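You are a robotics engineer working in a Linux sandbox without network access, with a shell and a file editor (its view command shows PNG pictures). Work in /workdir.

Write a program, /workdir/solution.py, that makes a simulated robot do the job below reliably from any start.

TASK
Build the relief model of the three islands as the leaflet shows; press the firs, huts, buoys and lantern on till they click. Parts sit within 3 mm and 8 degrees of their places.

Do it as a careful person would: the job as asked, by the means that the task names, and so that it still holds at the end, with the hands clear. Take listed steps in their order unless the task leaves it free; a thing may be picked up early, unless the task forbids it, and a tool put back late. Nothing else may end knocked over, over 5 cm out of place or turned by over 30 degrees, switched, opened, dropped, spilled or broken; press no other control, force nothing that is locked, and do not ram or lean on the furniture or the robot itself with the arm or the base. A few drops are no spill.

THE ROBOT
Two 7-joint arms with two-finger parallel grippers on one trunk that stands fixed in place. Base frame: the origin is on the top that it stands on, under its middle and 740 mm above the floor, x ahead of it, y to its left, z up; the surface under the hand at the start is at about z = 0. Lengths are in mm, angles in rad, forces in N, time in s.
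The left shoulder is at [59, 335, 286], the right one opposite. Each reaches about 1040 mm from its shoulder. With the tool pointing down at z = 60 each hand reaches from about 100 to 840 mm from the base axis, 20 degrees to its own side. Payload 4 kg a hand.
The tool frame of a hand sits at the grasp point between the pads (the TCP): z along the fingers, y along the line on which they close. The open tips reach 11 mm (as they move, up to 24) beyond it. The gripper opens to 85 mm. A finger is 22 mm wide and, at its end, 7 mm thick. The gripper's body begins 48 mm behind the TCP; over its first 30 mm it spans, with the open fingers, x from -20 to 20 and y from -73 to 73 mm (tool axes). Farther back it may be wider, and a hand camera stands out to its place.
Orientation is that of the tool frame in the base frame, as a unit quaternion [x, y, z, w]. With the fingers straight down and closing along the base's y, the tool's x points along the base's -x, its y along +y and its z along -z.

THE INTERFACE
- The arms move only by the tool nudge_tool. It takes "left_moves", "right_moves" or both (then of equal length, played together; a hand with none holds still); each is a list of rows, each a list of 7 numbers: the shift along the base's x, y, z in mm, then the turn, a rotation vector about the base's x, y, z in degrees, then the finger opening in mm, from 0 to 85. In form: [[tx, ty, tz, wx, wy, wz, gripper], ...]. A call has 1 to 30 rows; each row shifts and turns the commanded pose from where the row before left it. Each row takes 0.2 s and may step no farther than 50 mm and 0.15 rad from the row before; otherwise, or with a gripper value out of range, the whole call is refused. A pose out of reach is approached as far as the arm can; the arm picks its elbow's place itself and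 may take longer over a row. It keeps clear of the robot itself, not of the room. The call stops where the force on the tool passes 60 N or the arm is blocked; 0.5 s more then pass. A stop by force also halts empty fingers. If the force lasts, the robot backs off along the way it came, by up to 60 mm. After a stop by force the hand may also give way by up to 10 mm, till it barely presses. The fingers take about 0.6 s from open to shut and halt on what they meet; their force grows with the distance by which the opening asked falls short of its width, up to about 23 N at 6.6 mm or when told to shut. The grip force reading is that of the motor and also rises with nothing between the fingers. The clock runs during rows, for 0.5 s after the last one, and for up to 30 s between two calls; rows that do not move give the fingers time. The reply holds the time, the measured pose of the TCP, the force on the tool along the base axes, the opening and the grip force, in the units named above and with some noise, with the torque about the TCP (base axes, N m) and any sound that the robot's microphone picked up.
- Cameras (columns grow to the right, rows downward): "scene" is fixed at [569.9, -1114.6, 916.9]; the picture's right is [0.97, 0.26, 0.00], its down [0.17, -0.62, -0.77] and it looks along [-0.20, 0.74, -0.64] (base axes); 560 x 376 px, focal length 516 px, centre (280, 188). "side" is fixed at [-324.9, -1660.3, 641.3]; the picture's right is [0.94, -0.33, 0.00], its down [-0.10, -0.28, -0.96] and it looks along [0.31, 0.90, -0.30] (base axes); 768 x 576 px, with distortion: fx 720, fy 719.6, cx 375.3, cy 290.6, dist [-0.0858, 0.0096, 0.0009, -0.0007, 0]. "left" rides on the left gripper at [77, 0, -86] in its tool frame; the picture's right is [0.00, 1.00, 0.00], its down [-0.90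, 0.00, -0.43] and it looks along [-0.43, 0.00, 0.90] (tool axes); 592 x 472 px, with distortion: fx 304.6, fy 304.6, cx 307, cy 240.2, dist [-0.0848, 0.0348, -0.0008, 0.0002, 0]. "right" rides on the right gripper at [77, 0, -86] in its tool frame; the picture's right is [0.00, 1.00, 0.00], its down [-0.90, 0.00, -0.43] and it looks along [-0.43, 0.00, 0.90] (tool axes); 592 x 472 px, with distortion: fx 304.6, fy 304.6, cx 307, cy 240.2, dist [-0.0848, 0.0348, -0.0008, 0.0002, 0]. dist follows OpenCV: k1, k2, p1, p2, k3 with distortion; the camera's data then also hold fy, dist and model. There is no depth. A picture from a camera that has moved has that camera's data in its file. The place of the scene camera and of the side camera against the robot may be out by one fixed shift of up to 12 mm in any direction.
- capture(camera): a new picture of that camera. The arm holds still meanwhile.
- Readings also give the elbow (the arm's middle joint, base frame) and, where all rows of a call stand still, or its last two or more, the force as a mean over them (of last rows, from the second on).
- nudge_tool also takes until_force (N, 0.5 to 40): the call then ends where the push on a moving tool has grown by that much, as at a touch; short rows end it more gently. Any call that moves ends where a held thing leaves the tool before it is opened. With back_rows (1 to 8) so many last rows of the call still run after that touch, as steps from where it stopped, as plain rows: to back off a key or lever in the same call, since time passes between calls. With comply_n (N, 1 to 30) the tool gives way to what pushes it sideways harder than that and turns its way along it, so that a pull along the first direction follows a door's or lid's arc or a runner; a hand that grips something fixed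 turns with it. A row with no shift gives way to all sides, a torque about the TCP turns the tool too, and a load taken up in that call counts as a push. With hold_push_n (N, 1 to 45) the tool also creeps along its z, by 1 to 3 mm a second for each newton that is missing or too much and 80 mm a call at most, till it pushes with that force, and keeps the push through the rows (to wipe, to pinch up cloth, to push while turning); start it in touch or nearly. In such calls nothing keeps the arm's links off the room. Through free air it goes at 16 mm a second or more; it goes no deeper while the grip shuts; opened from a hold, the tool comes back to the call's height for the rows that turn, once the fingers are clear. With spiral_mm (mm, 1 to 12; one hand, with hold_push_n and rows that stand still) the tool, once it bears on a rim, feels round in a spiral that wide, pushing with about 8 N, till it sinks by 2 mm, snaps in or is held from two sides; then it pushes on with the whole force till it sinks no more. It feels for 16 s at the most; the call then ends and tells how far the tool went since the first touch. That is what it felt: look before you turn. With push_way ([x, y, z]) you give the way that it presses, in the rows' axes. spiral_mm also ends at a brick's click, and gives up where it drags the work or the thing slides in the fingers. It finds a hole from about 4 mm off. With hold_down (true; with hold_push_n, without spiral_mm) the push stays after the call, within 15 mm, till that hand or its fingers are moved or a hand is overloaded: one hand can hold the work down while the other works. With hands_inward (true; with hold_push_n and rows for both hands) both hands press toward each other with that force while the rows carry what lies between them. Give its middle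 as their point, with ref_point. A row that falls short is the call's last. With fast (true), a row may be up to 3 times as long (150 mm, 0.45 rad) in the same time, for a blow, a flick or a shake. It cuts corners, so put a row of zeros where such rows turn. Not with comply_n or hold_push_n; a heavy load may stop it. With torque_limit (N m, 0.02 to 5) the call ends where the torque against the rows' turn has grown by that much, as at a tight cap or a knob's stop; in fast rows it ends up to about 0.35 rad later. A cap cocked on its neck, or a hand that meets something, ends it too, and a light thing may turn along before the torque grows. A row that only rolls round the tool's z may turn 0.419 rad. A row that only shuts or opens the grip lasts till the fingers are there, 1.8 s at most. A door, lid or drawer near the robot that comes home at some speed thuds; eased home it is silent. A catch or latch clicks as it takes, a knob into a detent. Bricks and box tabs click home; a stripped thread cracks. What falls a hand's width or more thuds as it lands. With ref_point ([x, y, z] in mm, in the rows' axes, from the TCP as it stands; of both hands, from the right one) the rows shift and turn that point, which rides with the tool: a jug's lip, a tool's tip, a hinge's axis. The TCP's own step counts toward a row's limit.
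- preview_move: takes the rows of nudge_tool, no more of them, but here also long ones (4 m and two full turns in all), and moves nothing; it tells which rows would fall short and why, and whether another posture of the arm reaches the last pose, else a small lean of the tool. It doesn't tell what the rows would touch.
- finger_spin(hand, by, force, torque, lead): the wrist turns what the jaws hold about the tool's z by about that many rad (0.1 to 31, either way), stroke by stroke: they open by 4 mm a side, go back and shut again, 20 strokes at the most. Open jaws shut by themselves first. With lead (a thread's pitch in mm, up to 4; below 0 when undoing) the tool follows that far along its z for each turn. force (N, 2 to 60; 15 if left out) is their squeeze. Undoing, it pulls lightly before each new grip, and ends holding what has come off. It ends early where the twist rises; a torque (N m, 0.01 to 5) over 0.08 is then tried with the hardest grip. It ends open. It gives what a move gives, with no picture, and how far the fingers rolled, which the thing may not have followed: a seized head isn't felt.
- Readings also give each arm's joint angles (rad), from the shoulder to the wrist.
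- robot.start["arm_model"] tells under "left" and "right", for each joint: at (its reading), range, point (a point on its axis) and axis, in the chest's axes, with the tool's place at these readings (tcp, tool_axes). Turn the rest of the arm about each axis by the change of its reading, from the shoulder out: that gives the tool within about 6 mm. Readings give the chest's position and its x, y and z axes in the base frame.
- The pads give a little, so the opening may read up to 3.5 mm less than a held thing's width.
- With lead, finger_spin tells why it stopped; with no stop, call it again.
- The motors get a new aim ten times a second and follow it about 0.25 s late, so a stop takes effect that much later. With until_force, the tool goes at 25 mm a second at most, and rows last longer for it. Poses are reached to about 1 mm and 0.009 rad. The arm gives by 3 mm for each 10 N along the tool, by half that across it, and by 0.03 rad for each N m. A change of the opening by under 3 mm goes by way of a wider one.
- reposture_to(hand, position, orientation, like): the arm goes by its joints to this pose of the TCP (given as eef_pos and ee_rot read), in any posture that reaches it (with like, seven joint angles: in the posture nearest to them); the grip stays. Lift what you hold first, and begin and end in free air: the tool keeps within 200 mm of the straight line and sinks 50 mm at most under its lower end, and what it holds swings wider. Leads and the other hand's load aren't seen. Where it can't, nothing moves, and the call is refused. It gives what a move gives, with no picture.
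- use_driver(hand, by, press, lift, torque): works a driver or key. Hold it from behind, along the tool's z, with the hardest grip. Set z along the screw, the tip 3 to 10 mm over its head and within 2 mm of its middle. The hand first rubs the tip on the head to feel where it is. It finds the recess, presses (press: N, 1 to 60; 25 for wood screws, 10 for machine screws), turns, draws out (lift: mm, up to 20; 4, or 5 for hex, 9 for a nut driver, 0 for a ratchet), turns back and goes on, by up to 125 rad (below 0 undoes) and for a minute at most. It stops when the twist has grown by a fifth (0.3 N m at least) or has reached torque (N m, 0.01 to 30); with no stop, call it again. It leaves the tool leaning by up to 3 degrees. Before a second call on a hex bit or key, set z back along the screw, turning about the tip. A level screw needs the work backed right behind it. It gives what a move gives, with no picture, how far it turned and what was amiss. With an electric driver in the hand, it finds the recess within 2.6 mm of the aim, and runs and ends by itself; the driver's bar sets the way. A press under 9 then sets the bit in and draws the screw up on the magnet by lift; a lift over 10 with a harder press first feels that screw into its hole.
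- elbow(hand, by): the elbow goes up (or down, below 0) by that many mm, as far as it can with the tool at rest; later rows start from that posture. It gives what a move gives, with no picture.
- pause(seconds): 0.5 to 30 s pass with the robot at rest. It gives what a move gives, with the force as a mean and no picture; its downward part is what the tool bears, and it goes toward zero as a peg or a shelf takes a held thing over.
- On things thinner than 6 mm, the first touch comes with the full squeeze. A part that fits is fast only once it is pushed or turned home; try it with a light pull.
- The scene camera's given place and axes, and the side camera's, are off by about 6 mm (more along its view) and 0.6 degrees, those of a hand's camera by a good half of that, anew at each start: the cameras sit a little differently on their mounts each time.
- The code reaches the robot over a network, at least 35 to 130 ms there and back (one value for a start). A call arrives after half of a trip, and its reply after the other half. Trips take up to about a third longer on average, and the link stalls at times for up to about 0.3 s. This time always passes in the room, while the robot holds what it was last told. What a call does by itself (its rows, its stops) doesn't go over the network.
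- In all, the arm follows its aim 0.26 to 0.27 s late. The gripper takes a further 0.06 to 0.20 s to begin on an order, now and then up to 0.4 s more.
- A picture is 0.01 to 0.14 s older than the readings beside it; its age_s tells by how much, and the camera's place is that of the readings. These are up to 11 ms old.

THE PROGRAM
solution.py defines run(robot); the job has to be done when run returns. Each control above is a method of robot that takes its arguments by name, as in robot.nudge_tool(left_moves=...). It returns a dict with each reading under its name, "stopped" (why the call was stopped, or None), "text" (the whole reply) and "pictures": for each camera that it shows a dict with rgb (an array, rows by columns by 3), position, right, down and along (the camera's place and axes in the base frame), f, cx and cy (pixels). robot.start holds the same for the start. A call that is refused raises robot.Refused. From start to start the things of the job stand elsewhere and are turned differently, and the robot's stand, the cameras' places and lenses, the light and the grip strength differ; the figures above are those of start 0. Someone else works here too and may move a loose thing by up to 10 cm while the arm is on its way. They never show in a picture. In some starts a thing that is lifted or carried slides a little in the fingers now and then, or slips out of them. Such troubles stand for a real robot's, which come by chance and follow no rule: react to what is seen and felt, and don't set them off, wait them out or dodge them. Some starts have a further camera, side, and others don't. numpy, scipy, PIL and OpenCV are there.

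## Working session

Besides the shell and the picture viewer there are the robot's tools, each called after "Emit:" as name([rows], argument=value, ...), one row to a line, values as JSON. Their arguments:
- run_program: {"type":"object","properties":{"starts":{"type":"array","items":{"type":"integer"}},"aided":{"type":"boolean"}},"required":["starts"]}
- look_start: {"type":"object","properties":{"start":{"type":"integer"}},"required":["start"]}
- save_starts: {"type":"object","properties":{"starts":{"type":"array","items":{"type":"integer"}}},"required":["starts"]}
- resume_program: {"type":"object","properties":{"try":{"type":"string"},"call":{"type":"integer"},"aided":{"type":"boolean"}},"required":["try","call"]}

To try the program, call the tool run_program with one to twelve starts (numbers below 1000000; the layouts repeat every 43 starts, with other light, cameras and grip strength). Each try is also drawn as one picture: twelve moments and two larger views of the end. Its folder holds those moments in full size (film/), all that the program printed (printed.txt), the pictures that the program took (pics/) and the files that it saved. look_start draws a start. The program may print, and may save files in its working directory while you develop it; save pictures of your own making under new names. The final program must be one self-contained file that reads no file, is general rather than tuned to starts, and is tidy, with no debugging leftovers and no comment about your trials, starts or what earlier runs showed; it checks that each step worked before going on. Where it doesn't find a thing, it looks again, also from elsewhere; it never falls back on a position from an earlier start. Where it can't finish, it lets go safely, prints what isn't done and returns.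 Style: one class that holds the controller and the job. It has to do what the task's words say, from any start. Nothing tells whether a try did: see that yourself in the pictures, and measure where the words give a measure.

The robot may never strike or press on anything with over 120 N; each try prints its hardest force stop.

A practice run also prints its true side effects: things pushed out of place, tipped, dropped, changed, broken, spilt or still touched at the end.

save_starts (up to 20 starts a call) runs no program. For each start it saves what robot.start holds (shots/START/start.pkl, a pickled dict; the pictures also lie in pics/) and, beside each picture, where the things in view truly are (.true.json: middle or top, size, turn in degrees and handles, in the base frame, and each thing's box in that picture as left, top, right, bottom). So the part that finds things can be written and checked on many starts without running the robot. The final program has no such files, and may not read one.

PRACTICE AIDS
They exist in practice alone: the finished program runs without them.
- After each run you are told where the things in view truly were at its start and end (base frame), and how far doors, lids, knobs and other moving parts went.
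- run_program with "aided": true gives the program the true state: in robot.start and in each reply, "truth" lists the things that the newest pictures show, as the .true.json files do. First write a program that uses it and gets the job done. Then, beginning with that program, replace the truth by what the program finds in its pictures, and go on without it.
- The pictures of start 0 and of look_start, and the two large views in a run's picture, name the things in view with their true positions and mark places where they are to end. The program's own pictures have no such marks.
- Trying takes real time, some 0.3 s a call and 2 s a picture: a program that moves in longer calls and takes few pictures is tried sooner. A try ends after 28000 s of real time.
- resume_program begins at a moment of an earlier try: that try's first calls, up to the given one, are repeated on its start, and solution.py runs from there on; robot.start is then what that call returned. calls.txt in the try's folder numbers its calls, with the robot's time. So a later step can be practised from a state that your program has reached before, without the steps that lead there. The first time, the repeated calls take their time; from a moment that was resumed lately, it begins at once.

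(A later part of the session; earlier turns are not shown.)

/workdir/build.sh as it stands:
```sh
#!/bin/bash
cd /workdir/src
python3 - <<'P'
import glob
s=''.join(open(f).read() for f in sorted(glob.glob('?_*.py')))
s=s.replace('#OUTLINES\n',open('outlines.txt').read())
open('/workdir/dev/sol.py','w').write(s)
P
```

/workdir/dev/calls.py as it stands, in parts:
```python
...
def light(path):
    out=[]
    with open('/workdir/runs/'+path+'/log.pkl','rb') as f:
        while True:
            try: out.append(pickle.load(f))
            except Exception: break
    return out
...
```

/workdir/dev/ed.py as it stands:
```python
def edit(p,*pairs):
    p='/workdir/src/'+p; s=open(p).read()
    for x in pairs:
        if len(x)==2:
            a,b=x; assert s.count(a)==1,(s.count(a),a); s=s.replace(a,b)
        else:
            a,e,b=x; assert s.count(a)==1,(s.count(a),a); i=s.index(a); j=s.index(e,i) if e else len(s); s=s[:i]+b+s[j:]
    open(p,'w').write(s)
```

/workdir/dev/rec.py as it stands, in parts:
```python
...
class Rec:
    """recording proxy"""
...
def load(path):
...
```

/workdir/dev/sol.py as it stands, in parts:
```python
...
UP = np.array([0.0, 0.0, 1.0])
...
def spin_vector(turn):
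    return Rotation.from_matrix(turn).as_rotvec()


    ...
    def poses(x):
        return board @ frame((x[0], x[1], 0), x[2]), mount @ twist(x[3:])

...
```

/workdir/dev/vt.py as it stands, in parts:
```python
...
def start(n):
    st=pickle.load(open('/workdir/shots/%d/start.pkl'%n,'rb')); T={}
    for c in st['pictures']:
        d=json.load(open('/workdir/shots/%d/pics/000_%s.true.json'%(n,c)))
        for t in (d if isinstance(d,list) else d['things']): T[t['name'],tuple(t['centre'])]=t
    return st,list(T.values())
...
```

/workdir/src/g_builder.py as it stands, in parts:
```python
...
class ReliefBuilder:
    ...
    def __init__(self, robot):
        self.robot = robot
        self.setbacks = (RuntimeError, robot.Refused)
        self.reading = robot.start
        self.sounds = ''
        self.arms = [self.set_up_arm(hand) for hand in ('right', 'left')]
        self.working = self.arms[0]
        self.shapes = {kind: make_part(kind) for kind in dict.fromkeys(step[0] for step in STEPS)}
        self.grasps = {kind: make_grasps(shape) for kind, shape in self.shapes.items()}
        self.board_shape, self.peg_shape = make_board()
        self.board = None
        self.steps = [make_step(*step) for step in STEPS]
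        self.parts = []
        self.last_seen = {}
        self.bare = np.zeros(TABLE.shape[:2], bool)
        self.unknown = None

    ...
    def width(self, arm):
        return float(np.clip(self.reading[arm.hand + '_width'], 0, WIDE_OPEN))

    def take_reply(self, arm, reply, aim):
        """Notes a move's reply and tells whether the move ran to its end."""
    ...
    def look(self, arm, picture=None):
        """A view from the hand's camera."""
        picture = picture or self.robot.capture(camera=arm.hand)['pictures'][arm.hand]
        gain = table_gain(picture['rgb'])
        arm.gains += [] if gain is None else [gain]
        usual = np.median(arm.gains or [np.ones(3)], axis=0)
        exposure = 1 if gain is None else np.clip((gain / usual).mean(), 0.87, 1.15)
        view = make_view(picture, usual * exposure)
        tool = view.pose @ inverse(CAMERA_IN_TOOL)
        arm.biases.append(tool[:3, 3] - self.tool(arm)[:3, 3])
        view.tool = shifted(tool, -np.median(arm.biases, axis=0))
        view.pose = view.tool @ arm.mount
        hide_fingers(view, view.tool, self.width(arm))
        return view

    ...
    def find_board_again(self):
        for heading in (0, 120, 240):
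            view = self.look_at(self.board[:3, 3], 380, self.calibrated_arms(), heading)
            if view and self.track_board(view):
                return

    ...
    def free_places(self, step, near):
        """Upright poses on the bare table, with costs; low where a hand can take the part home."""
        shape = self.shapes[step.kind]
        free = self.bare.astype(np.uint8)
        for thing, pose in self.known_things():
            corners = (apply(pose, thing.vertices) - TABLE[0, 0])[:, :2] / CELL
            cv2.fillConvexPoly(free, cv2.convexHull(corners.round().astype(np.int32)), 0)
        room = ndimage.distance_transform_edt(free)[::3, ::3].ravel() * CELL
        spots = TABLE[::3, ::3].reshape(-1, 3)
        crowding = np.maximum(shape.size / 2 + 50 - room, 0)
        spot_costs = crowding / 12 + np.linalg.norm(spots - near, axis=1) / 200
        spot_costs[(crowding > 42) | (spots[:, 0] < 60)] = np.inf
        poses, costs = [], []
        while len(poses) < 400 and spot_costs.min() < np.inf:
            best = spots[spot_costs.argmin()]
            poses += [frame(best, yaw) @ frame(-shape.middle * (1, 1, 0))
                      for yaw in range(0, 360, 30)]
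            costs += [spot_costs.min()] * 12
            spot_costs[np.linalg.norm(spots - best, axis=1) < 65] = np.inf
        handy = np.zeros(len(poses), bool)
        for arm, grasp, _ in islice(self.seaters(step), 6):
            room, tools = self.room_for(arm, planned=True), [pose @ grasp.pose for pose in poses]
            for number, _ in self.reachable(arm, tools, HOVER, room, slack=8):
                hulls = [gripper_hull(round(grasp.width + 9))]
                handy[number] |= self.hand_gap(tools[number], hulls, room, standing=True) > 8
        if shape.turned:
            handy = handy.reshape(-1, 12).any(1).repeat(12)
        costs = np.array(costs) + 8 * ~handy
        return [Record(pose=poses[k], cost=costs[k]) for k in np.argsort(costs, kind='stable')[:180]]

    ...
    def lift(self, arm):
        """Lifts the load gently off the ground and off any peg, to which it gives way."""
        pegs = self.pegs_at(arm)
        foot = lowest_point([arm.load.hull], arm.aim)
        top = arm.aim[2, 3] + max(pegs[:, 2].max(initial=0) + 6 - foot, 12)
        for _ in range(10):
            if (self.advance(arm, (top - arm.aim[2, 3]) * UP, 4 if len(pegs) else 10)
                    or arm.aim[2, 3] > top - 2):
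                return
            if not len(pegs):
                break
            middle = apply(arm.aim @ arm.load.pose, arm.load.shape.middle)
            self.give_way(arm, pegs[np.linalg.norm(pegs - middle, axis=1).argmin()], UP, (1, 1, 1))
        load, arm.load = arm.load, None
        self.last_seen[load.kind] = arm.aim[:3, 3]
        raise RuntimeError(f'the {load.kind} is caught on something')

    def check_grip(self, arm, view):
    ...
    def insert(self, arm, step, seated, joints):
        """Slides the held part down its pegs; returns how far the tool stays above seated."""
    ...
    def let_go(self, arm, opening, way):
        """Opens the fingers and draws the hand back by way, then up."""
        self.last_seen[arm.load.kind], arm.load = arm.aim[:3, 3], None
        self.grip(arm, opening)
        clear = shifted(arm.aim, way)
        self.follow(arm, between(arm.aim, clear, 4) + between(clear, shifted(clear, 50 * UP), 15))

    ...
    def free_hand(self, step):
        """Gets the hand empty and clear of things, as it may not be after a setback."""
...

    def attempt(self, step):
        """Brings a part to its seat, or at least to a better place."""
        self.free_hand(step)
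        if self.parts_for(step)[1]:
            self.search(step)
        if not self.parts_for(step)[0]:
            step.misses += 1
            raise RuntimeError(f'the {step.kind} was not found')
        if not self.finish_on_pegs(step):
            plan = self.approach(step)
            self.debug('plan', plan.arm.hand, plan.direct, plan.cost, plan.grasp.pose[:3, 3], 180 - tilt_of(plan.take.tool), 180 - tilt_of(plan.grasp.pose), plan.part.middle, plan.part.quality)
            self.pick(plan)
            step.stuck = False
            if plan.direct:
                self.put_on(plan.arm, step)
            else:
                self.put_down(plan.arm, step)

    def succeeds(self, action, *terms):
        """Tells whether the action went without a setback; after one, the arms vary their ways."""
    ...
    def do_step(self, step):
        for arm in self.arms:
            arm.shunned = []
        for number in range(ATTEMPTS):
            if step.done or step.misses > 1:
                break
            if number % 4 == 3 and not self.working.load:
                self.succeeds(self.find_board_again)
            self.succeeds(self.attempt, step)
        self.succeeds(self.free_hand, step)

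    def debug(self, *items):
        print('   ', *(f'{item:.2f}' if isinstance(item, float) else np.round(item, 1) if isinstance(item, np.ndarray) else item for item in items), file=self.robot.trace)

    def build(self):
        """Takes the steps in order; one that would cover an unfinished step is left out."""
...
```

```bash
cd /workdir/dev; python3 - <<'E'
from ed import edit
edit('g_builder.py',
('''        load, arm.load = arm.load, None
        self.last_seen[load.kind] = arm.aim[:3, 3]
        raise RuntimeError(f'the {load.kind} is caught on something')
''','''        kind = arm.load.kind
        self.let_go(arm, self.width(arm) + 9, 25 * UP)
        raise RuntimeError(f'the {kind} is caught on something')
'''),
('''            if number % 4 == 3 and not self.working.load:
                self.succeeds(self.find_board_again)
            self.succeeds(self.attempt, step)
''','''            self.succeeds(self.attempt, step, number % 5 == 4)
'''),
('''    def attempt(self, step):
        """Brings a part to its seat, or at least to a better place."""
        self.free_hand(step)
''','''    def attempt(self, step, in_doubt):
        """Brings a part to its seat, or at least to a better place."""
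        self.free_hand(step)
        if in_doubt:
            self.find_board_again()
'''))
E
cat > devrun.py <<'E'
import sys,time,pickle,builtins,os,traceback,json,io
import numpy as np
import sol
from rec import Rec,load
class P(pickle.Pickler):
    def persistent_id(s,o):
        if type(o) is sol.Record:
            if hasattr(o,'vertices'): return ('shape',getattr(o,'kind',None))
            if hasattr(o,'image'): return ('view',{k:v for k,v in vars(o).items() if k not in('image','hidden','hues')})
class Faulty(sol.ReliefBuilder):
    rate=0; todo=None; cases=None
    def dump(s,tag,**k):
        if s.cases is None: return
        d={a:v for a,v in vars(s).items() if a not in('robot','setbacks','shapes','grasps','rng','board_shape','peg_shape','cases','unknown')}
        d['reading']={a:v for a,v in s.reading.items() if a not in('pictures','text')}; d['bare']=np.packbits(s.bare)
        f=io.BytesIO(); P(f).dump(dict(state=d,**k)); pickle.dump((tag,s.robot.n,f.getvalue()),s.cases); s.cases.flush()
    def look(s,arm,picture=None):
        v=super().look(arm,picture); v.n=0 if picture else s.robot.n; v.hand=arm.hand; v.width=s.width(arm); return v
    def num(s,step): return [i for i,x in enumerate(s.steps) if x is step][0]
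    def check_grip(s,arm,view): s.dump('grip',views=[view],hand=arm.hand); return super().check_grip(arm,view)
    def confirm(s,part,view): s.dump('confirm',views=[view],part=part); return super().confirm(part,view)
    def height_seen(s,view,step): s.dump('seen',views=[view],step=s.num(step)); return super().height_seen(view,step)
    def take_stock(s,view,*a,**k): s.dump('stock',views=[view]); return super().take_stock(view,*a,**k)
    def choose(s,step): s.dump('choose',step=s.num(step)); return super().choose(step)
    def put_down(s,arm,step): s.dump('down',hand=arm.hand,step=s.num(step)); return super().put_down(arm,step)
    def travel(s,arm,goal,joints):
        try: return super().travel(arm,goal,joints)
        except s.setbacks as e: s.dump('way',hand=arm.hand,goal=goal,joints=joints,why=str(e)); raise
    def put_on(s,arm,step):
        if not hasattr(step,'hit'):
            step.hit=1
            if s.rng.random()<s.rate: s.todo=s.rng.random()**.6
        try: super().put_on(arm,step)
        finally: s.todo=None
    def follow(s,arm,poses,**o):
        if s.todo is not None and arm.load and not o and len(poses)>4:
            k=int(s.todo*(len(poses)-2))+1; s.todo=None
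            a=max(k-10,0)
            if a: super().follow(arm,poses[:a])
            way=[arm.aim,*poses[a:k+2]]
            rows=[np.r_[(b-c)[:3,3],np.degrees(sol.spin_vector(b[:3,:3]@c[:3,:3].T)),0 if i<len(way)-4 else min(arm.load.width+14,85)].tolist() for i,(c,b) in enumerate(zip(way,way[1:]))]
            ld,arm.load=arm.load,None
            s.take_reply(arm,s.robot.nudge_tool(**{arm.hand+'_moves':rows}),way[-1]); arm.load=ld
            s.debug('INJECT',arm.aim[:3,3])
            super().follow(arm,[arm.aim]*2)
        return super().follow(arm,poses,**o)
def number(start):
    for k,v in json.load(open('/workdir/dev/starts.json')).items():
        if np.abs(np.array(v)-start['left_eef_pos']).max()<.6: return int(k)
def make(r,inject):
    n=number(r.start)
    b=Faulty(r); b.rate=inject.get(n,inject.get('all',0)); b.rng=np.random.default_rng(inject.get('seed',0)*100+(n or 0)); return b
MV,LOC=sol.make_view,sol.locate
def run(robot,inject={},resume=None):
    r=Rec(robot,load('/workdir/runs/'+resume[0]),resume[1]) if resume else Rec(robot)
    t=time.time(); c=time.process_time(); said=[]
    open('sol_used.py','w').write(open(sol.__file__).read())
    def both(*a,**k):
        builtins.print(*a,file=r.trace)
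        if 'file' not in k: said.append(' '.join(map(str,a)))
    def mv(p,g): v=MV(p,g); v.gain=g; return v
    def loc(views,shape,things,spot):
        m=LOC(views,shape,things,spot); b.dump('locate',views=views,kind=shape.kind,spot=spot,pose=m.pose,score=m.score); return m
    sol.print=both; sol.make_view=mv; sol.locate=loc
    try: b=make(r,inject); b.cases=open('cases.pkl','wb'); b.build()
    except Exception:
        traceback.print_exc(file=r.trace); said.append(traceback.format_exc()[-300:])
    print(sum('Setback' in x for x in said),'setbacks;',said[-1],'real',round(time.time()-t),'cpu',round(time.process_time()-c))
E
cd ..; ./build.sh; cat > solution.py <<'E'
import sys; sys.path.insert(0,'/workdir/dev'); import sol,devrun
def run(robot): devrun.run(robot,inject={})
E
python3 -c "
import sys; sys.path.insert(0,'dev'); import sol,devrun"; cat dev/old014/h?.log | grep done; ls dev/cases | grep -E "way"; for s in 0 1 2 3 4 5 6 7; do tail -1 runs/014_start$s/printed.txt; done
```

```text
Not done: ['fir']
6 done 675
Not done: ['fir', 'hut']
3 done 1014
014_1_way_0188.pkl
32 setbacks; Not done: [] real 7031 cpu 3270
48 setbacks; Not done: ['round sand', 'oval meadow', 'round meadow', 'round rock', 'tower', 'lantern', 'hut', 'hut'] real 4739 cpu 1878
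15 setbacks; Not done: ['orange boat'] real 2195 cpu 525
12 setbacks; Not done: ['fir', 'hut'] real 3498 cpu 751
4 setbacks; Not done: [] real 1508 cpu 252
3 setbacks; Not done: [] real 1650 cpu 310
10 setbacks; Not done: ['fir'] real 2624 cpu 492
45 setbacks; Not done: ['round meadow', 'round rock', 'long forest', 'long hilltop', 'tower', 'lantern', 'fir', 'fir', 'fir', 'purple boat'] real 3726 cpu 1316
```

```bash
for p in $(pgrep -f harvest.py); do renice 19 -p $p; done
```

```text
bash: renice: command not found
bash: renice: command not found
```

Emit:
run_program(starts=[8,9,10,11,12,13,14,15])

```text
start 8: the program ran to its end; ended at 1387 s after 580 calls; force stops 0; side effects: none; picture: runs/019_start8/film.png
truly, at the start (base frame, mm): blue sea board middle [336.0, -222.0, 52.0], turned -89.0 degrees; long sand layer middle [270.0, -477.0, 6.0], turned -89.0 degrees; long meadow layer middle [483.0, -229.0, 6.0], turned -91.0 degrees; long forest layer middle [322.0, -21.0, 6.0], turned -169.0 degrees; long hilltop layer middle [328.0, 86.0, 6.0], turned 3.0 degrees; round sand layer middle [219.0, 62.0, 6.0], turned -13.0 degrees; round meadow layer middle [143.0, -579.0, 6.0], turned 165.0 degrees; round rock layer middle [384.0, -638.0, 6.0], turned 87.0 degrees; oval sand layer middle [484.0, -60.0, 6.0], turned -91.0 degrees; oval meadow layer middle [381.0, -456.0, 6.0], turned -73.0 degrees; lighthouse tower middle [27.0, -435.0, 22.0], turned 99.0 degrees; orange model boat middle [324.0, 196.0, 10.0], turned -33.0 degrees; purple model boat middle [148.0, 188.0, 10.0], turned -109.0 degrees; model fir middle [181.0, -402.0, 19.0], turned 152.0 degrees; model fir middle [441.0, 36.0, 19.0], turned 124.0 degrees;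 model fir middle [321.0, -599.0, 19.0], turned -136.0 degrees
truly, at the end (base frame, mm): blue sea board middle [350.0, -219.0, 52.0], turned -89.0 degrees; long sand layer middle [395.0, -180.0, 24.0], turned -79.0 degrees; long meadow layer middle [396.0, -180.0, 35.0], turned -79.0 degrees; long forest layer middle [392.0, -164.0, 46.0], turned -79.0 degrees; long hilltop layer middle [392.0, -163.0, 57.0], turned -79.0 degrees; round sand layer middle [339.0, -307.0, 24.0], turned -27.0 degrees; round meadow layer middle [340.0, -307.0, 35.0], turned -26.0 degrees; round rock layer middle [342.0, -308.0, 46.0], turned -27.0 degrees; oval sand layer middle [298.0, -152.0, 24.0], turned -96.0 degrees; oval meadow layer middle [298.0, -153.0, 35.0], turned -96.0 degrees; lighthouse tower middle [350.0, -312.0, 73.0], turned -32.0 degrees; orange model boat middle [285.0, -249.0, 28.0], turned -76.0 degrees; purple model boat middle [422.0, -315.0, 28.0], turned 84.0 degrees; model fir middle [405.0, -226.0, 59.0], turned -92.0 degrees; model fir middle [396.0, -180.0, 82.0], turned -70.0 degrees; model fir middle [389.0, -145.0, 82.0], turned -57.0 degrees
4 setbacks; The model is built. real 1865 cpu 235

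start 9: the program ran to its end; ended at 1324 s after 558 calls; force stops 0; side effects: none; picture: runs/019_start9/film.png
truly, at the start (base frame, mm): blue sea board middle [332.0, -20.0, 52.0], turned -90.0 degrees; long sand layer middle [197.0, -261.0, 6.0], turned 179.0 degrees; long meadow layer middle [477.0, -16.0, 6.0], turned -90.0 degrees; long forest layer middle [390.0, 186.0, 6.0], turned 175.0 degrees; long hilltop layer middle [221.0, 294.0, 6.0], turned 60.0 degrees; round sand layer middle [127.0, -81.0, 6.0], turned -65.0 degrees; round meadow layer middle [359.0, -245.0, 6.0], turned -178.0 degrees; round rock layer middle [420.0, -427.0, 6.0], turned -133.0 degrees; oval sand layer middle [481.0, 137.0, 6.0], turned -89.0 degrees; oval meadow layer middle [487.0, -212.0, 6.0], turned -85.0 degrees; lighthouse tower middle [406.0, -323.0, 22.0], turned -27.0 degrees; orange model boat middle [254.0, 193.0, 10.0], turned 108.0 degrees; purple model boat middle [525.0, 325.0, 10.0], turned -14.0 degrees; model fir middle [419.0, -192.0, 19.0], turned 72.0 degrees; model fir middle [342.0, 262.0, 19.0], turned 126.0 degrees; model fir middle [428.0, -261.0, 19.0], turned -174.0 degrees
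truly, at the end (base frame, mm): blue sea board middle [336.0, -29.0, 52.0], turned -90.0 degrees; long sand layer middle [383.0, 9.0, 24.0], turned -80.0 degrees; long meadow layer middle [383.0, 8.0, 35.0], turned -80.0 degrees; long forest layer middle [380.0, 25.0, 46.0], turned -80.0 degrees; long hilltop layer middle [380.0, 26.0, 57.0], turned -80.0 degrees; round sand layer middle [324.0, -117.0, 24.0], turned -29.0 degrees; round meadow layer middle [325.0, -117.0, 35.0], turned -28.0 degrees; round rock layer middle [326.0, -118.0, 46.0], turned -28.0 degrees; oval sand layer middle [286.0, 39.0, 24.0], turned -98.0 degrees; oval meadow layer middle [287.0, 38.0, 35.0], turned -98.0 degrees; lighthouse tower middle [333.0, -122.0, 73.0], turned -157.0 degrees; orange model boat middle [271.0, -58.0, 28.0], turned -78.0 degrees; purple model boat middle [406.0, -127.0, 28.0], turned 82.0 degrees; model fir middle [391.0, -37.0, 59.0], turned 111.0 degrees; model fir middle [377.0, 43.0, 82.0], turned -179.0 degrees; model fir middle [384.0, 8.0, 82.0], turned -60.0 degrees
3 setbacks; The model is built. real 1939 cpu 208

start 10: the program ran to its end; ended at 1169 s after 486 calls; force stops 0; side effects: none; picture: runs/019_start10/film.png
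truly, at the start (base frame, mm): blue sea board middle [332.0, -320.0, 52.0], turned -90.0 degrees; long sand layer middle [205.0, -707.0, 6.0], turned -25.0 degrees; long meadow layer middle [480.0, -318.0, 6.0], turned -90.0 degrees; long forest layer middle [329.0, -119.0, 6.0], turned 150.0 degrees; long hilltop layer middle [295.0, -23.0, 6.0], turned 178.0 degrees; round sand layer middle [83.0, -190.0, 6.0], turned 14.0 degrees; round meadow layer middle [527.0, -592.0, 6.0], turned -23.0 degrees; round rock layer middle [314.0, -563.0, 6.0], turned 149.0 degrees; oval sand layer middle [473.0, -165.0, 6.0], turned -89.0 degrees; oval meadow layer middle [483.0, -473.0, 6.0], turned -96.0 degrees; lighthouse tower middle [142.0, -602.0, 22.0], turned -17.0 degrees; orange model boat middle [121.0, -6.0, 10.0], turned -10.0 degrees; purple model boat middle [585.0, -13.0, 10.0], turned 171.0 degrees; model fir middle [120.0, -451.0, 19.0], turned -108.0 degrees; model fir middle [80.0, 62.0, 19.0], turned -36.0 degrees; model fir middle [441.0, -614.0, 19.0], turned 147.0 degrees
truly, at the end (base frame, mm): blue sea board middle [338.0, -317.0, 52.0], turned -91.0 degrees; long sand layer middle [385.0, -280.0, 24.0], turned -82.0 degrees; long meadow layer middle [385.0, -281.0, 35.0], turned -81.0 degrees; long forest layer middle [383.0, -264.0, 46.0], turned -81.0 degrees; long hilltop layer middle [383.0, -263.0, 57.0], turned -81.0 degrees; round sand layer middle [324.0, -405.0, 24.0], turned -29.0 degrees; round meadow layer middle [324.0, -405.0, 35.0], turned -29.0 degrees; round rock layer middle [325.0, -406.0, 46.0], turned -29.0 degrees; oval sand layer middle [289.0, -248.0, 24.0], turned -99.0 degrees; oval meadow layer middle [289.0, -249.0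, 35.0], turned -100.0 degrees; lighthouse tower middle [333.0, -410.0, 73.0], turned 54.0 degrees; orange model boat middle [271.0, -345.0, 28.0], turned -78.0 degrees; purple model boat middle [405.0, -416.0, 28.0], turned 81.0 degrees; model fir middle [392.0, -326.0, 59.0], turned 24.0 degrees; model fir middle [380.0, -245.0, 82.0], turned 170.0 degrees; model fir middle [385.0, -281.0, 82.0], turned 4.0 degrees
1 setbacks; The model is built. real 1717 cpu 221

start 11: the program ran to its end; ended at 1276 s after 514 calls; force stops 0; side effects: none; picture: runs/019_start11/film.png
truly, at the start (base frame, mm): blue sea board middle [246.0, 63.0, 52.0], turned -132.0 degrees; long sand layer middle [206.0, -227.0, 6.0], turned 111.0 degrees; long meadow layer middle [459.0, 37.0, 6.0], turned -89.0 degrees; long forest layer middle [348.0, 272.0, 6.0], turned 179.0 degrees; long hilltop layer middle [405.0, 480.0, 6.0], turned -145.0 degrees; round sand layer middle [250.0, 486.0, 6.0], turned 113.0 degrees; round meadow layer middle [394.0, -155.0, 6.0], turned 0.0 degrees; round rock layer middle [442.0, -382.0, 6.0], turned -96.0 degrees; oval sand layer middle [483.0, 245.0, 6.0], turned -75.0 degrees; oval meadow layer middle [530.0, -257.0, 6.0], turned 159.0 degrees; lighthouse tower middle [487.0, -94.0, 22.0], turned -57.0 degrees; orange model boat middle [287.0, 372.0, 10.0], turned -118.0 degrees; purple model boat middle [170.0, 297.0, 10.0], turned 156.0 degrees; model fir middle [396.0, -218.0, 19.0], turned 97.0 degrees; model fir middle [517.0, 427.0, 19.0], turned -104.0 degrees; model fir middle [317.0, -173.0, 19.0], turned 54.0 degrees
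truly, at the end (base frame, mm): blue sea board middle [246.0, 64.0, 52.0], turned -132.0 degrees; long sand layer middle [307.0, 60.0, 24.0], turned -122.0 degrees; long meadow layer middle [306.0, 60.0, 35.0], turned -122.0 degrees; long forest layer middle [315.0, 74.0, 46.0], turned -122.0 degrees; long hilltop layer middle [315.0, 75.0, 57.0], turned -122.0 degrees; round sand layer middle [179.0, 6.0, 24.0], turned -70.0 degrees; round meadow layer middle [179.0, 5.0, 35.0], turned -70.0 degrees; round rock layer middle [179.0, 4.0, 46.0], turned -69.0 degrees; oval sand layer middle [254.0, 148.0, 24.0], turned -140.0 degrees; oval meadow layer middle [254.0, 147.0, 35.0], turned -140.0 degrees; lighthouse tower middle [183.0, -4.0, 73.0], turned -76.0 degrees; orange model boat middle [178.0, 86.0, 28.0], turned -119.0 degrees; purple model boat middle [233.0, -57.0, 28.0], turned 40.0 degrees; model fir middle [306.0, 60.0, 82.0], turned 132.0 degrees; model fir middle [325.0, 90.0, 82.0], turned 160.0 degrees; model fir middle [282.0, 21.0, 59.0], turned 142.0 degrees
4 setbacks; The model is built. real 1653 cpu 199

start 12: the program ran to its end; ended at 1253 s after 543 calls; force stops 0; side effects: none; picture: runs/019_start12/film.png
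truly, at the start (base frame, mm): blue sea board middle [333.0, -726.0, 52.0], turned -92.0 degrees; long sand layer middle [349.0, -980.0, 6.0], turned 179.0 degrees; long meadow layer middle [490.0, -715.0, 6.0], turned -86.0 degrees; long forest layer middle [153.0, -446.0, 6.0], turned -20.0 degrees; long hilltop layer middle [379.0, -292.0, 6.0], turned -41.0 degrees; round sand layer middle [83.0, -653.0, 6.0], turned 57.0 degrees; round meadow layer middle [208.0, -1117.0, 6.0], turned 130.0 degrees; round rock layer middle [542.0, -1013.0, 6.0], turned -43.0 degrees; oval sand layer middle [487.0, -555.0, 6.0], turned -89.0 degrees; oval meadow layer middle [378.0, -1160.0, 6.0], turned -76.0 degrees; lighthouse tower middle [44.0, -963.0, 22.0], turned 168.0 degrees; orange model boat middle [185.0, -326.0, 10.0], turned -121.0 degrees; purple model boat middle [352.0, -386.0, 10.0], turned -134.0 degrees; model fir middle [151.0, -829.0, 19.0], turned -59.0 degrees; model fir middle [374.0, -467.0, 19.0], turned 164.0 degrees; model fir middle [473.0, -1006.0, 19.0], turned 171.0 degrees
truly, at the end (base frame, mm): blue sea board middle [332.0, -725.0, 52.0], turned -92.0 degrees; long sand layer middle [380.0, -689.0, 24.0], turned -82.0 degrees; long meadow layer middle [381.0, -690.0, 35.0], turned -82.0 degrees; long forest layer middle [378.0, -673.0, 46.0], turned -82.0 degrees; long hilltop layer middle [378.0, -672.0, 57.0], turned -81.0 degrees; round sand layer middle [317.0, -813.0, 24.0], turned -30.0 degrees; round meadow layer middle [318.0, -813.0, 35.0], turned -30.0 degrees; round rock layer middle [319.0, -813.0, 46.0], turned -30.0 degrees; oval sand layer middle [284.0, -656.0, 24.0], turned -100.0 degrees; oval meadow layer middle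 [285.0, -656.0, 35.0], turned -100.0 degrees; lighthouse tower middle [327.0, -818.0, 73.0], turned 7.0 degrees; orange model boat middle [266.0, -752.0, 28.0], turned -80.0 degrees; purple model boat middle [400.0, -825.0, 28.0], turned 81.0 degrees; model fir middle [387.0, -735.0, 59.0], turned -4.0 degrees; model fir middle [381.0, -689.0, 82.0], turned 153.0 degrees; model fir middle [375.0, -654.0, 82.0], turned -26.0 degrees
5 setbacks; The model is built. real 1740 cpu 216

start 13: the program ran to its end; ended at 1020 s after 433 calls; force stops 0; side effects: none; picture: runs/019_start13/film.png
truly, at the start (base frame, mm): blue sea board middle [305.0, -110.0, 52.0], turned -87.0 degrees; long sand layer middle [185.0, -476.0, 6.0], turned -142.0 degrees; long meadow layer middle [457.0, -121.0, 6.0], turned -81.0 degrees; long forest layer middle [540.0, 196.0, 6.0], turned -114.0 degrees; long hilltop layer middle [254.0, 105.0, 6.0], turned 149.0 degrees; round sand layer middle [115.0, 141.0, 6.0], turned -17.0 degrees; round meadow layer middle [307.0, -322.0, 6.0], turned 172.0 degrees; round rock layer middle [505.0, -386.0, 6.0], turned -75.0 degrees; oval sand layer middle [461.0, 39.0, 6.0], turned -82.0 degrees; oval meadow layer middle [476.0, -277.0, 6.0], turned -109.0 degrees; lighthouse tower middle [337.0, -465.0, 22.0], turned -64.0 degrees; orange model boat middle [379.0, 327.0, 10.0], turned 39.0 degrees; purple model boat middle [162.0, -16.0, 10.0], turned 80.0 degrees; model fir middle [442.0, -487.0, 19.0], turned -73.0 degrees; model fir middle [265.0, 206.0, 19.0], turned 5.0 degrees; model fir middle [438.0, -378.0, 19.0], turned -94.0 degrees
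truly, at the end (base frame, mm): blue sea board middle [309.0, -112.0, 52.0], turned -87.0 degrees; long sand layer middle [354.0, -72.0, 24.0], turned -77.0 degrees; long meadow layer middle [354.0, -72.0, 35.0], turned -77.0 degrees; long forest layer middle [350.0, -56.0, 46.0], turned -77.0 degrees; long hilltop layer middle [350.0, -55.0, 57.0], turned -77.0 degrees; round sand layer middle [301.0, -201.0, 24.0], turned -25.0 degrees; round meadow layer middle [303.0, -201.0, 35.0], turned -24.0 degrees; round rock layer middle [303.0, -202.0, 46.0], turned -24.0 degrees; oval sand layer middle [255.0, -48.0, 24.0], turned -95.0 degrees; oval meadow layer middle [255.0, -48.0, 35.0], turned -95.0 degrees; lighthouse tower middle [311.0, -205.0, 73.0], turned 163.0 degrees; orange model boat middle [245.0, -145.0, 28.0], turned -75.0 degrees; purple model boat middle [384.0, -206.0, 28.0], turned 85.0 degrees; model fir middle [346.0, -38.0, 82.0], turned 107.0 degrees; model fir middle [354.0, -73.0, 82.0], turned -5.0 degrees; model fir middle [364.0, -118.0, 59.0], turned -28.0 degrees
1 setbacks; The model is built. real 1462 cpu 174

start 14: the program ran to its end; ended at 1310 s after 559 calls; force stops 0; side effects: none; picture: runs/019_start14/film.png
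truly, at the start (base frame, mm): blue sea board middle [326.0, -106.0, 52.0], turned -91.0 degrees; long sand layer middle [175.0, -321.0, 6.0], turned 89.0 degrees; long meadow layer middle [477.0, -183.0, 6.0], turned 89.0 degrees; long forest layer middle [417.0, 152.0, 6.0], turned -96.0 degrees; long hilltop layer middle [115.0, 116.0, 6.0], turned -148.0 degrees; round sand layer middle [242.0, 114.0, 6.0], turned -92.0 degrees; round meadow layer middle [289.0, -317.0, 6.0], turned -90.0 degrees; round rock layer middle [384.0, -363.0, 6.0], turned 167.0 degrees; oval sand layer middle [477.0, 26.0, 6.0], turned -90.0 degrees; oval meadow layer middle [525.0, -467.0, 6.0], turned 168.0 degrees; lighthouse tower middle [304.0, -419.0, 22.0], turned 34.0 degrees; orange model boat middle [343.0, 80.0, 10.0], turned 14.0 degrees; purple model boat middle [323.0, 199.0, 10.0], turned -145.0 degrees; model fir middle [132.0, -154.0, 19.0], turned -122.0 degrees; model fir middle [366.0, 138.0, 19.0], turned -168.0 degrees; model fir middle [504.0, -396.0, 19.0], turned -26.0 degrees
truly, at the end (base frame, mm): blue sea board middle [337.0, -111.0, 52.0], turned -94.0 degrees; long sand layer middle [386.0, -77.0, 24.0], turned -84.0 degrees; long meadow layer middle [386.0, -78.0, 35.0], turned -84.0 degrees; long forest layer middle [385.0, -61.0, 46.0], turned -84.0 degrees; long hilltop layer middle [385.0, -59.0, 57.0], turned -84.0 degrees; round sand layer middle [318.0, -198.0, 24.0], turned -32.0 degrees; round meadow layer middle [319.0, -198.0, 35.0], turned -32.0 degrees; round rock layer middle [320.0, -199.0, 46.0], turned -32.0 degrees; oval sand layer middle [292.0, -40.0, 24.0], turned -102.0 degrees; oval meadow layer middle [292.0, -40.0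, 35.0], turned -102.0 degrees; lighthouse tower middle [327.0, -204.0, 73.0], turned 51.0 degrees; orange model boat middle [269.0, -135.0, 28.0], turned -82.0 degrees; purple model boat middle [400.0, -214.0, 28.0], turned 78.0 degrees; model fir middle [391.0, -124.0, 59.0], turned -115.0 degrees; model fir middle [387.0, -78.0, 82.0], turned -138.0 degrees; model fir middle [383.0, -42.0, 82.0], turned 135.0 degrees
3 setbacks; The model is built. real 1866 cpu 224

start 15: the program ran to its end; ended at 1865 s after 754 calls; force stops 0; side effects: none; picture: runs/019_start15/film.png
truly, at the start (base frame, mm): blue sea board middle [248.0, -449.0, 52.0], turned -90.0 degrees; long sand layer middle [221.0, -804.0, 6.0], turned -89.0 degrees; long meadow layer middle [407.0, -456.0, 6.0], turned -87.0 degrees; long forest layer middle [325.0, -186.0, 6.0], turned -177.0 degrees; long hilltop layer middle [204.0, -203.0, 6.0], turned 108.0 degrees; round sand layer middle [77.0, -551.0, 6.0], turned 108.0 degrees; round meadow layer middle [355.0, -655.0, 6.0], turned -101.0 degrees; round rock layer middle [203.0, -660.0, 6.0], turned -35.0 degrees; oval sand layer middle [401.0, -303.0, 6.0], turned -78.0 degrees; oval meadow layer middle [430.0, -618.0, 6.0], turned -89.0 degrees; lighthouse tower middle [281.0, -676.0, 22.0], turned -59.0 degrees; orange model boat middle [119.0, -232.0, 10.0], turned 29.0 degrees; purple model boat middle [454.0, -180.0, 10.0], turned -127.0 degrees; model fir middle [548.0, -711.0, 19.0], turned -34.0 degrees; model fir middle [88.0, -430.0, 19.0], turned 83.0 degrees; model fir middle [418.0, -806.0, 19.0], turned 137.0 degrees
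truly, at the end (base frame, mm): blue sea board middle [249.0, -450.0, 52.0], turned -90.0 degrees; long sand layer middle [296.0, -412.0, 24.0], turned -80.0 degrees; long meadow layer middle [296.0, -413.0, 35.0], turned -80.0 degrees; long forest layer middle [293.0, -396.0, 46.0], turned -80.0 degrees; long hilltop layer middle [293.0, -395.0, 57.0], turned -80.0 degrees; round sand layer middle [236.0, -538.0, 24.0], turned -28.0 degrees; round meadow layer middle [238.0, -538.0, 35.0], turned -27.0 degrees; round rock layer middle [238.0, -539.0, 46.0], turned -28.0 degrees; oval sand layer middle [199.0, -382.0, 24.0], turned -98.0 degrees; oval meadow layer middle [199.0, -383.0, 35.0], turned -98.0 degrees; lighthouse tower middle [246.0, -543.0, 73.0], turned 126.0 degrees; orange model boat middle [183.0, -479.0, 28.0], turned -78.0 degrees; purple model boat middle [319.0, -548.0, 28.0], turned 82.0 degrees; model fir middle [296.0, -413.0, 82.0], turned -15.0 degrees; model fir middle [304.0, -458.0, 59.0], turned 86.0 degrees; model fir middle [290.0, -377.0, 82.0], turned -178.0 degrees
6 setbacks; Not done: red buoy. real 2580 cpu 425
```

```bash
cd /workdir; for s in 8 9 10 11 12 13 14 15; do echo "== $s"; grep -E "Setback" runs/019_start$s/trace.txt | head -30; grep -E "^    board" runs/019_start$s/trace.txt | awk '{gsub(/[\[\]]/," "); if ($4*$4+$5*$5>9) print}' ; done; grep -A70 "STEP red buoy" runs/019_start15/trace.txt | cut -c1-150 | head -70
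```

```text
== 8
Setback: the long sand left the fingers. 91.6 34
Setback: the purple boat cannot be put on with this grip. 1039.6 435
Setback: the orange boat cannot be put on with this grip. 1144.2 474
Setback: the orange boat does not go home. 1261.2 537
    board 0.87 0.25   4. -2.  1.69
    board 0.87 0.24  8.8 5.5  -1.66
== 9
Setback: the fingers met something beside the oval sand. 208.2 64
Setback: the round meadow left the fingers. 430.7 155
Setback: the long hilltop left the fingers. 679.9 273
    board 0.86 0.28   3.4 -9.1  -0.47
== 10
Setback: no hand can take the round rock. 412.6 178
    board 0.89 0.25  5.6 3.1  -1.13
== 11
Setback: the fingers did not close on the round sand. 186.4 73
Setback: the oval meadow left the fingers. 377.5 136
Setback: the fir cannot be put on with this grip. 853.2 341
Setback: the orange boat cannot be put on with this grip. 1201.1 486
== 12
Setback: the round meadow does not go home. 373.4 166
Setback: the fingers did not close on the round rock. 496.9 209
Setback: the round rock cannot be put on with this grip. 530.4 223
Setback: the red buoy cannot be put on with this grip. 1024.2 453
Setback: the red buoy cannot be put on with this grip. 1063.6 468
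== 13
Setback: the red buoy left the fingers. 884.4 369
    board 0.89 0.27   0.8 -3.4  -0.41
== 14
Setback: it found no way there; nothing moved. 75.6 29
Setback: the tower cannot be put on with this grip. 577.2 245
Setback: the lantern did not go on its pegs. 778.9 334
    board 0.83 0.37  10.   2.7  -2.41
    board 0.91 0.25   0.9 -8.9  -1.29
== 15
Setback: the round sand left the fingers. 284.3 97
Setback: it found no way there; nothing moved. 550.0 207
Setback: the left camera could not be calibrated. 580.0 213
Setback: the lantern left the fingers. 755.9 281
Setback: the lantern is not on its pegs. 850.0 337
Setback: the fingers met something beside the fir. 1138.5 430
    STEP red buoy 1393.20 539
    confirm 0.87 1.00 [ 0.6 -0.3 -0. ] 0.78
    plan right False 8.44 [ 0.   0.  26.5] 0.00 0.00 [  72.4 -653.5   12. ] 0.95
    pick [-0.1 -0.   0.3] -1.50
    put down 8.23 [  75. -650.    0.] 0.00 0.36
    confirm 0.84 1.00 [-1.2 -1.2 -0. ] 0.40
    plan right False 8.45 [ 0.   0.  26.5] 0.00 0.00 [  73.8 -651.2   12. ] 0.95
    pick [ 0.1  0.1 -0.7] -1.70
    put down 8.38 [ 7.5e+01 -6.5e+02  3.0e-01] 0.00 0.26
    confirm 0.86 1.00 [ 0.7 -0.2 -0. ] 0.40
    plan right False 8.46 [ 0.   0.  26.5] 0.00 0.00 [  75.7 -650.2   12. ] 0.95
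    pick [-0.2 -0.1  0.8] -1.40
    put down 8.24 [  75. -650.    0.] 0.00 0.11
    confirm 0.84 1.00 [ 0.3 -0.7 -0. ] 0.40
    plan right False 8.49 [ 0.   0.  26.5] 0.00 0.00 [  75.3 -650.7   12. ] 0.95
    pick [-0.  -0.8 -0.1] -1.00
    put down 8.21 [  75. -650.    0.] 0.00 0.23
    board 0.96 0.31 [ 0.6 -0.9] 0.04
    confirm 0.87 1.00 [ 0.2  0.8 -0. ] 0.40
    plan right False 8.43 [ 0.   0.  26.5] 0.00 0.00 [  75.2 -649.2   12. ] 0.95
    pick [-0.2 -0.2  0.3] -1.00
    put down 8.23 [  75. -650.    0.] 0.00 0.26
    confirm 0.85 1.00 [-0.2 -0.6 -0. ] 0.40
    plan right False 8.45 [ 0.   0.  26.5] 0.00 0.00 [  74.8 -650.6   12. ] 0.95
    pick [ 0.3 -0.7  0.8] -1.00
    put down 8.24 [  75. -650.    0.] 0.00 0.26
    confirm 0.82 1.00 [-0.2  0.4 -0. ] 0.40
    plan right False 8.45 [ 0.   0.  26.5] 0.00 0.00 [  74.8 -649.6   12. ] 0.95
    pick [ 0.5 -0.6  0.3] -0.80
    put down 8.24 [  75. -650.    0.] 0.00 0.32
    confirm 0.86 1.00 [-0.6 -1.  -0. ] 0.40
    plan right False 8.49 [ 0.   0.  26.5] 0.00 0.00 [  74.4 -651.    12. ] 0.95
    pick [0.4 0.3 0.1] -1.00
    put down 8.23 [  75. -650.    0.] 0.00 0.26
    confirm 0.85 1.00 [ 0.1 -1.3 -0. ] 0.40
    plan right False 8.43 [ 0.   0.  26.5] 0.00 0.00 [  75.1 -651.3   12. ] 0.95
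    pick [-0.5 -0.1  0.2] -1.20
    put down 8.20 [  75. -650.    0.] 0.00 0.16
    board 0.96 0.29 [0.2 0.2] -0.03
    confirm 0.87 1.00 [-0.5  0.6 -0. ] 0.40
    plan right False 8.45 [ 0.   0.  26.5] 0.00 0.00 [  74.5 -649.4   12. ] 0.95
    pick [-0.  -0.  -0.9] -0.40
    put down 8.46 [ 7.5e+01 -6.5e+02  5.0e-01] 0.00 0.23
    confirm 0.85 1.00 [-0.9 -0.5 -0. ] 0.40
    plan right False 8.45 [ 0.   0.  26.5] 0.00 0.00 [  74.1 -650.5   12. ] 0.95
    pick [ 1.2 -0.3 -0.5] -0.70
    put down 8.25 [  75. -650.    0.] 0.00 0.16
    confirm 0.86 1.00 [-0.8  0.4 -0. ] 0.40
    plan right False 8.45 [ 0.   0.  26.5] 0.00 0.00 [  74.2 -649.6   12. ] 0.95
    pick [-0.  -0.  -0.3] -0.40
    put down 8.23 [  75. -650.    0.] 0.00 0.11
    confirm 0.85 1.00 [ 0.2 -0.7 -0. ] 0.40
    plan right False 8.45 [ 0.   0.  26.5] 0.00 0.00 [  75.2 -650.7   12. ] 0.95
    pick [ 0.7 -0.5 -0.1] -0.50
    put down 8.23 [  75. -650.    0.] 0.00 0.23
    confirm 0.85 1.00 [-0.7 -0.7 -0. ] 0.40
    plan right False 8.45 [ 0.   0.  26.5] 0.00 0.00 [  74.3 -650.7   12. ] 0.95
    pick [1.1 0.3 0.5] -0.70
    put down 8.23 [  75. -650.    0.] 0.00 0.11
    STEP purple boat 1737.00 705
    confirm 0.89 1.00 [0.  0.1 0. ] 0.73
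    plan right True 6.12 [18.8  0.  28.5] 15.00 15.00 [ 453.7 -179.7   10. ] 0.95
    pick [ 0.8 -0.7  0.3] 0.10
    grip 0.84 [1.  0.2 0.3] 0.84 [0.9 0.2 0.3] 0.50 0.00
    board 0.93 0.21 [-1.3 -0.2] 0.02
    feel [ 1.2 -1.   0.8] [-0.7  0.2 -2.7] (np.False_, np.False_, True) [ 0.5 -0.7 -1.9]
    low 1.40 [ 0.6 -0.1] [-0.8 -0.5  1. ] 
    board 0.95 0.26 [0.2 0.1] -0.05
    seen 0.87 1.00 [0.3 0.4 0.3]
    STEP orange boat 1785.40 725
```

View /workdir/runs/019_start15/film.png

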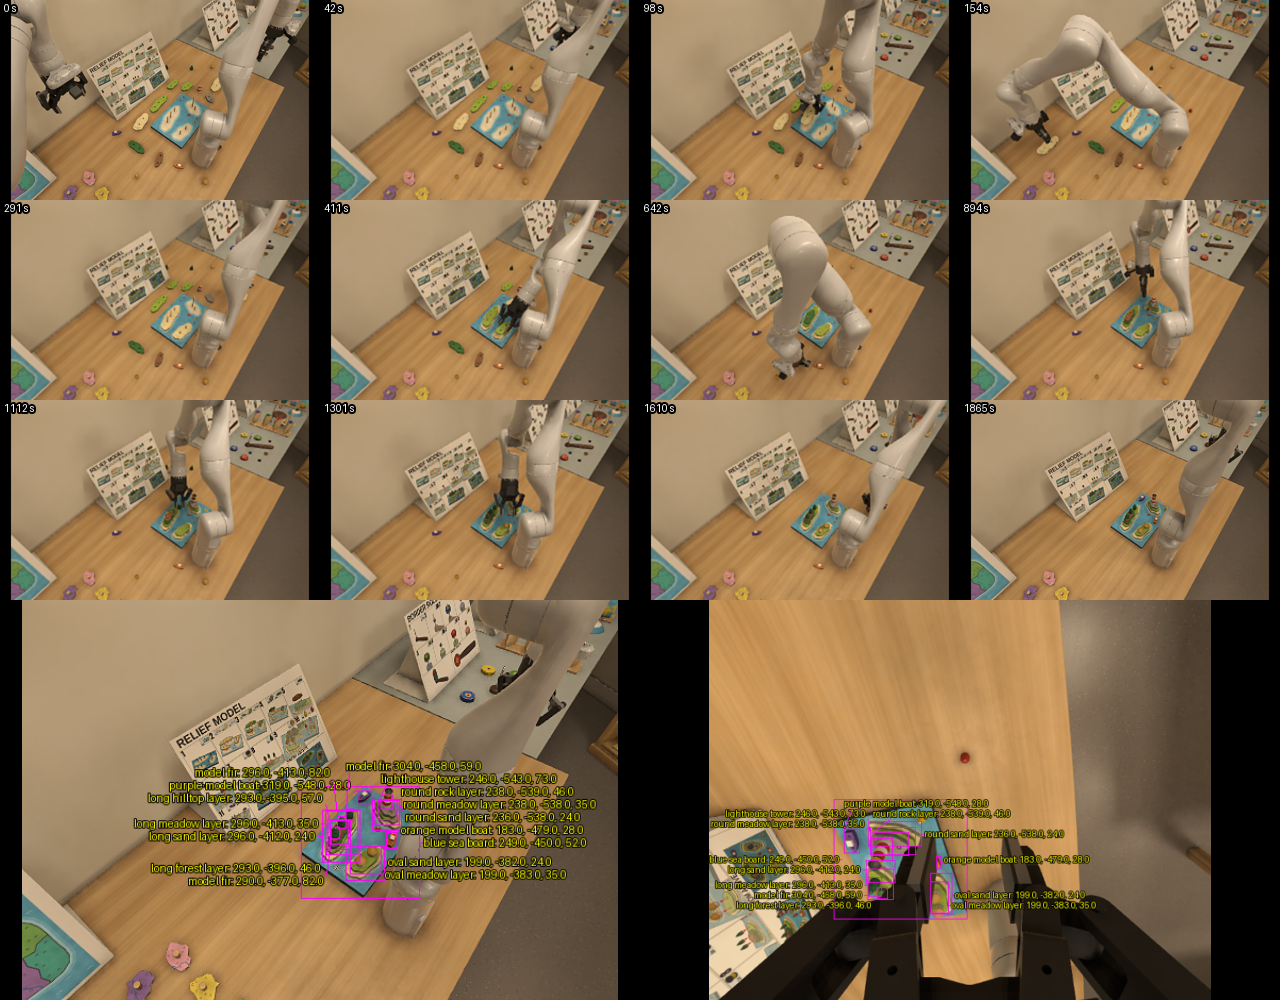

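```bash
cd /workdir; ls; ps aux | grep -c harvest; wc -l src/*; nproc; cat build.sh
```

```text
build.sh
dev
pics
runs
shots
solution.py
src
start0
view
1
    87 src/a_head.py
   230 src/b_kit.py
   239 src/c_vision.py
   238 src/d_find.py
   191 src/e_arm.py
   186 src/f_plan.py
   972 src/g_builder.py
    52 src/outlines.txt
  2195 total
2
#!/bin/bash
cd /workdir/src
python3 - <<'P'
import glob
s=''.join(open(f).read() for f in sorted(glob.glob('?_*.py')))
s=s.replace('#OUTLINES\n',open('outlines.txt').read())
open('/workdir/dev/sol.py','w').write(s)
P
```

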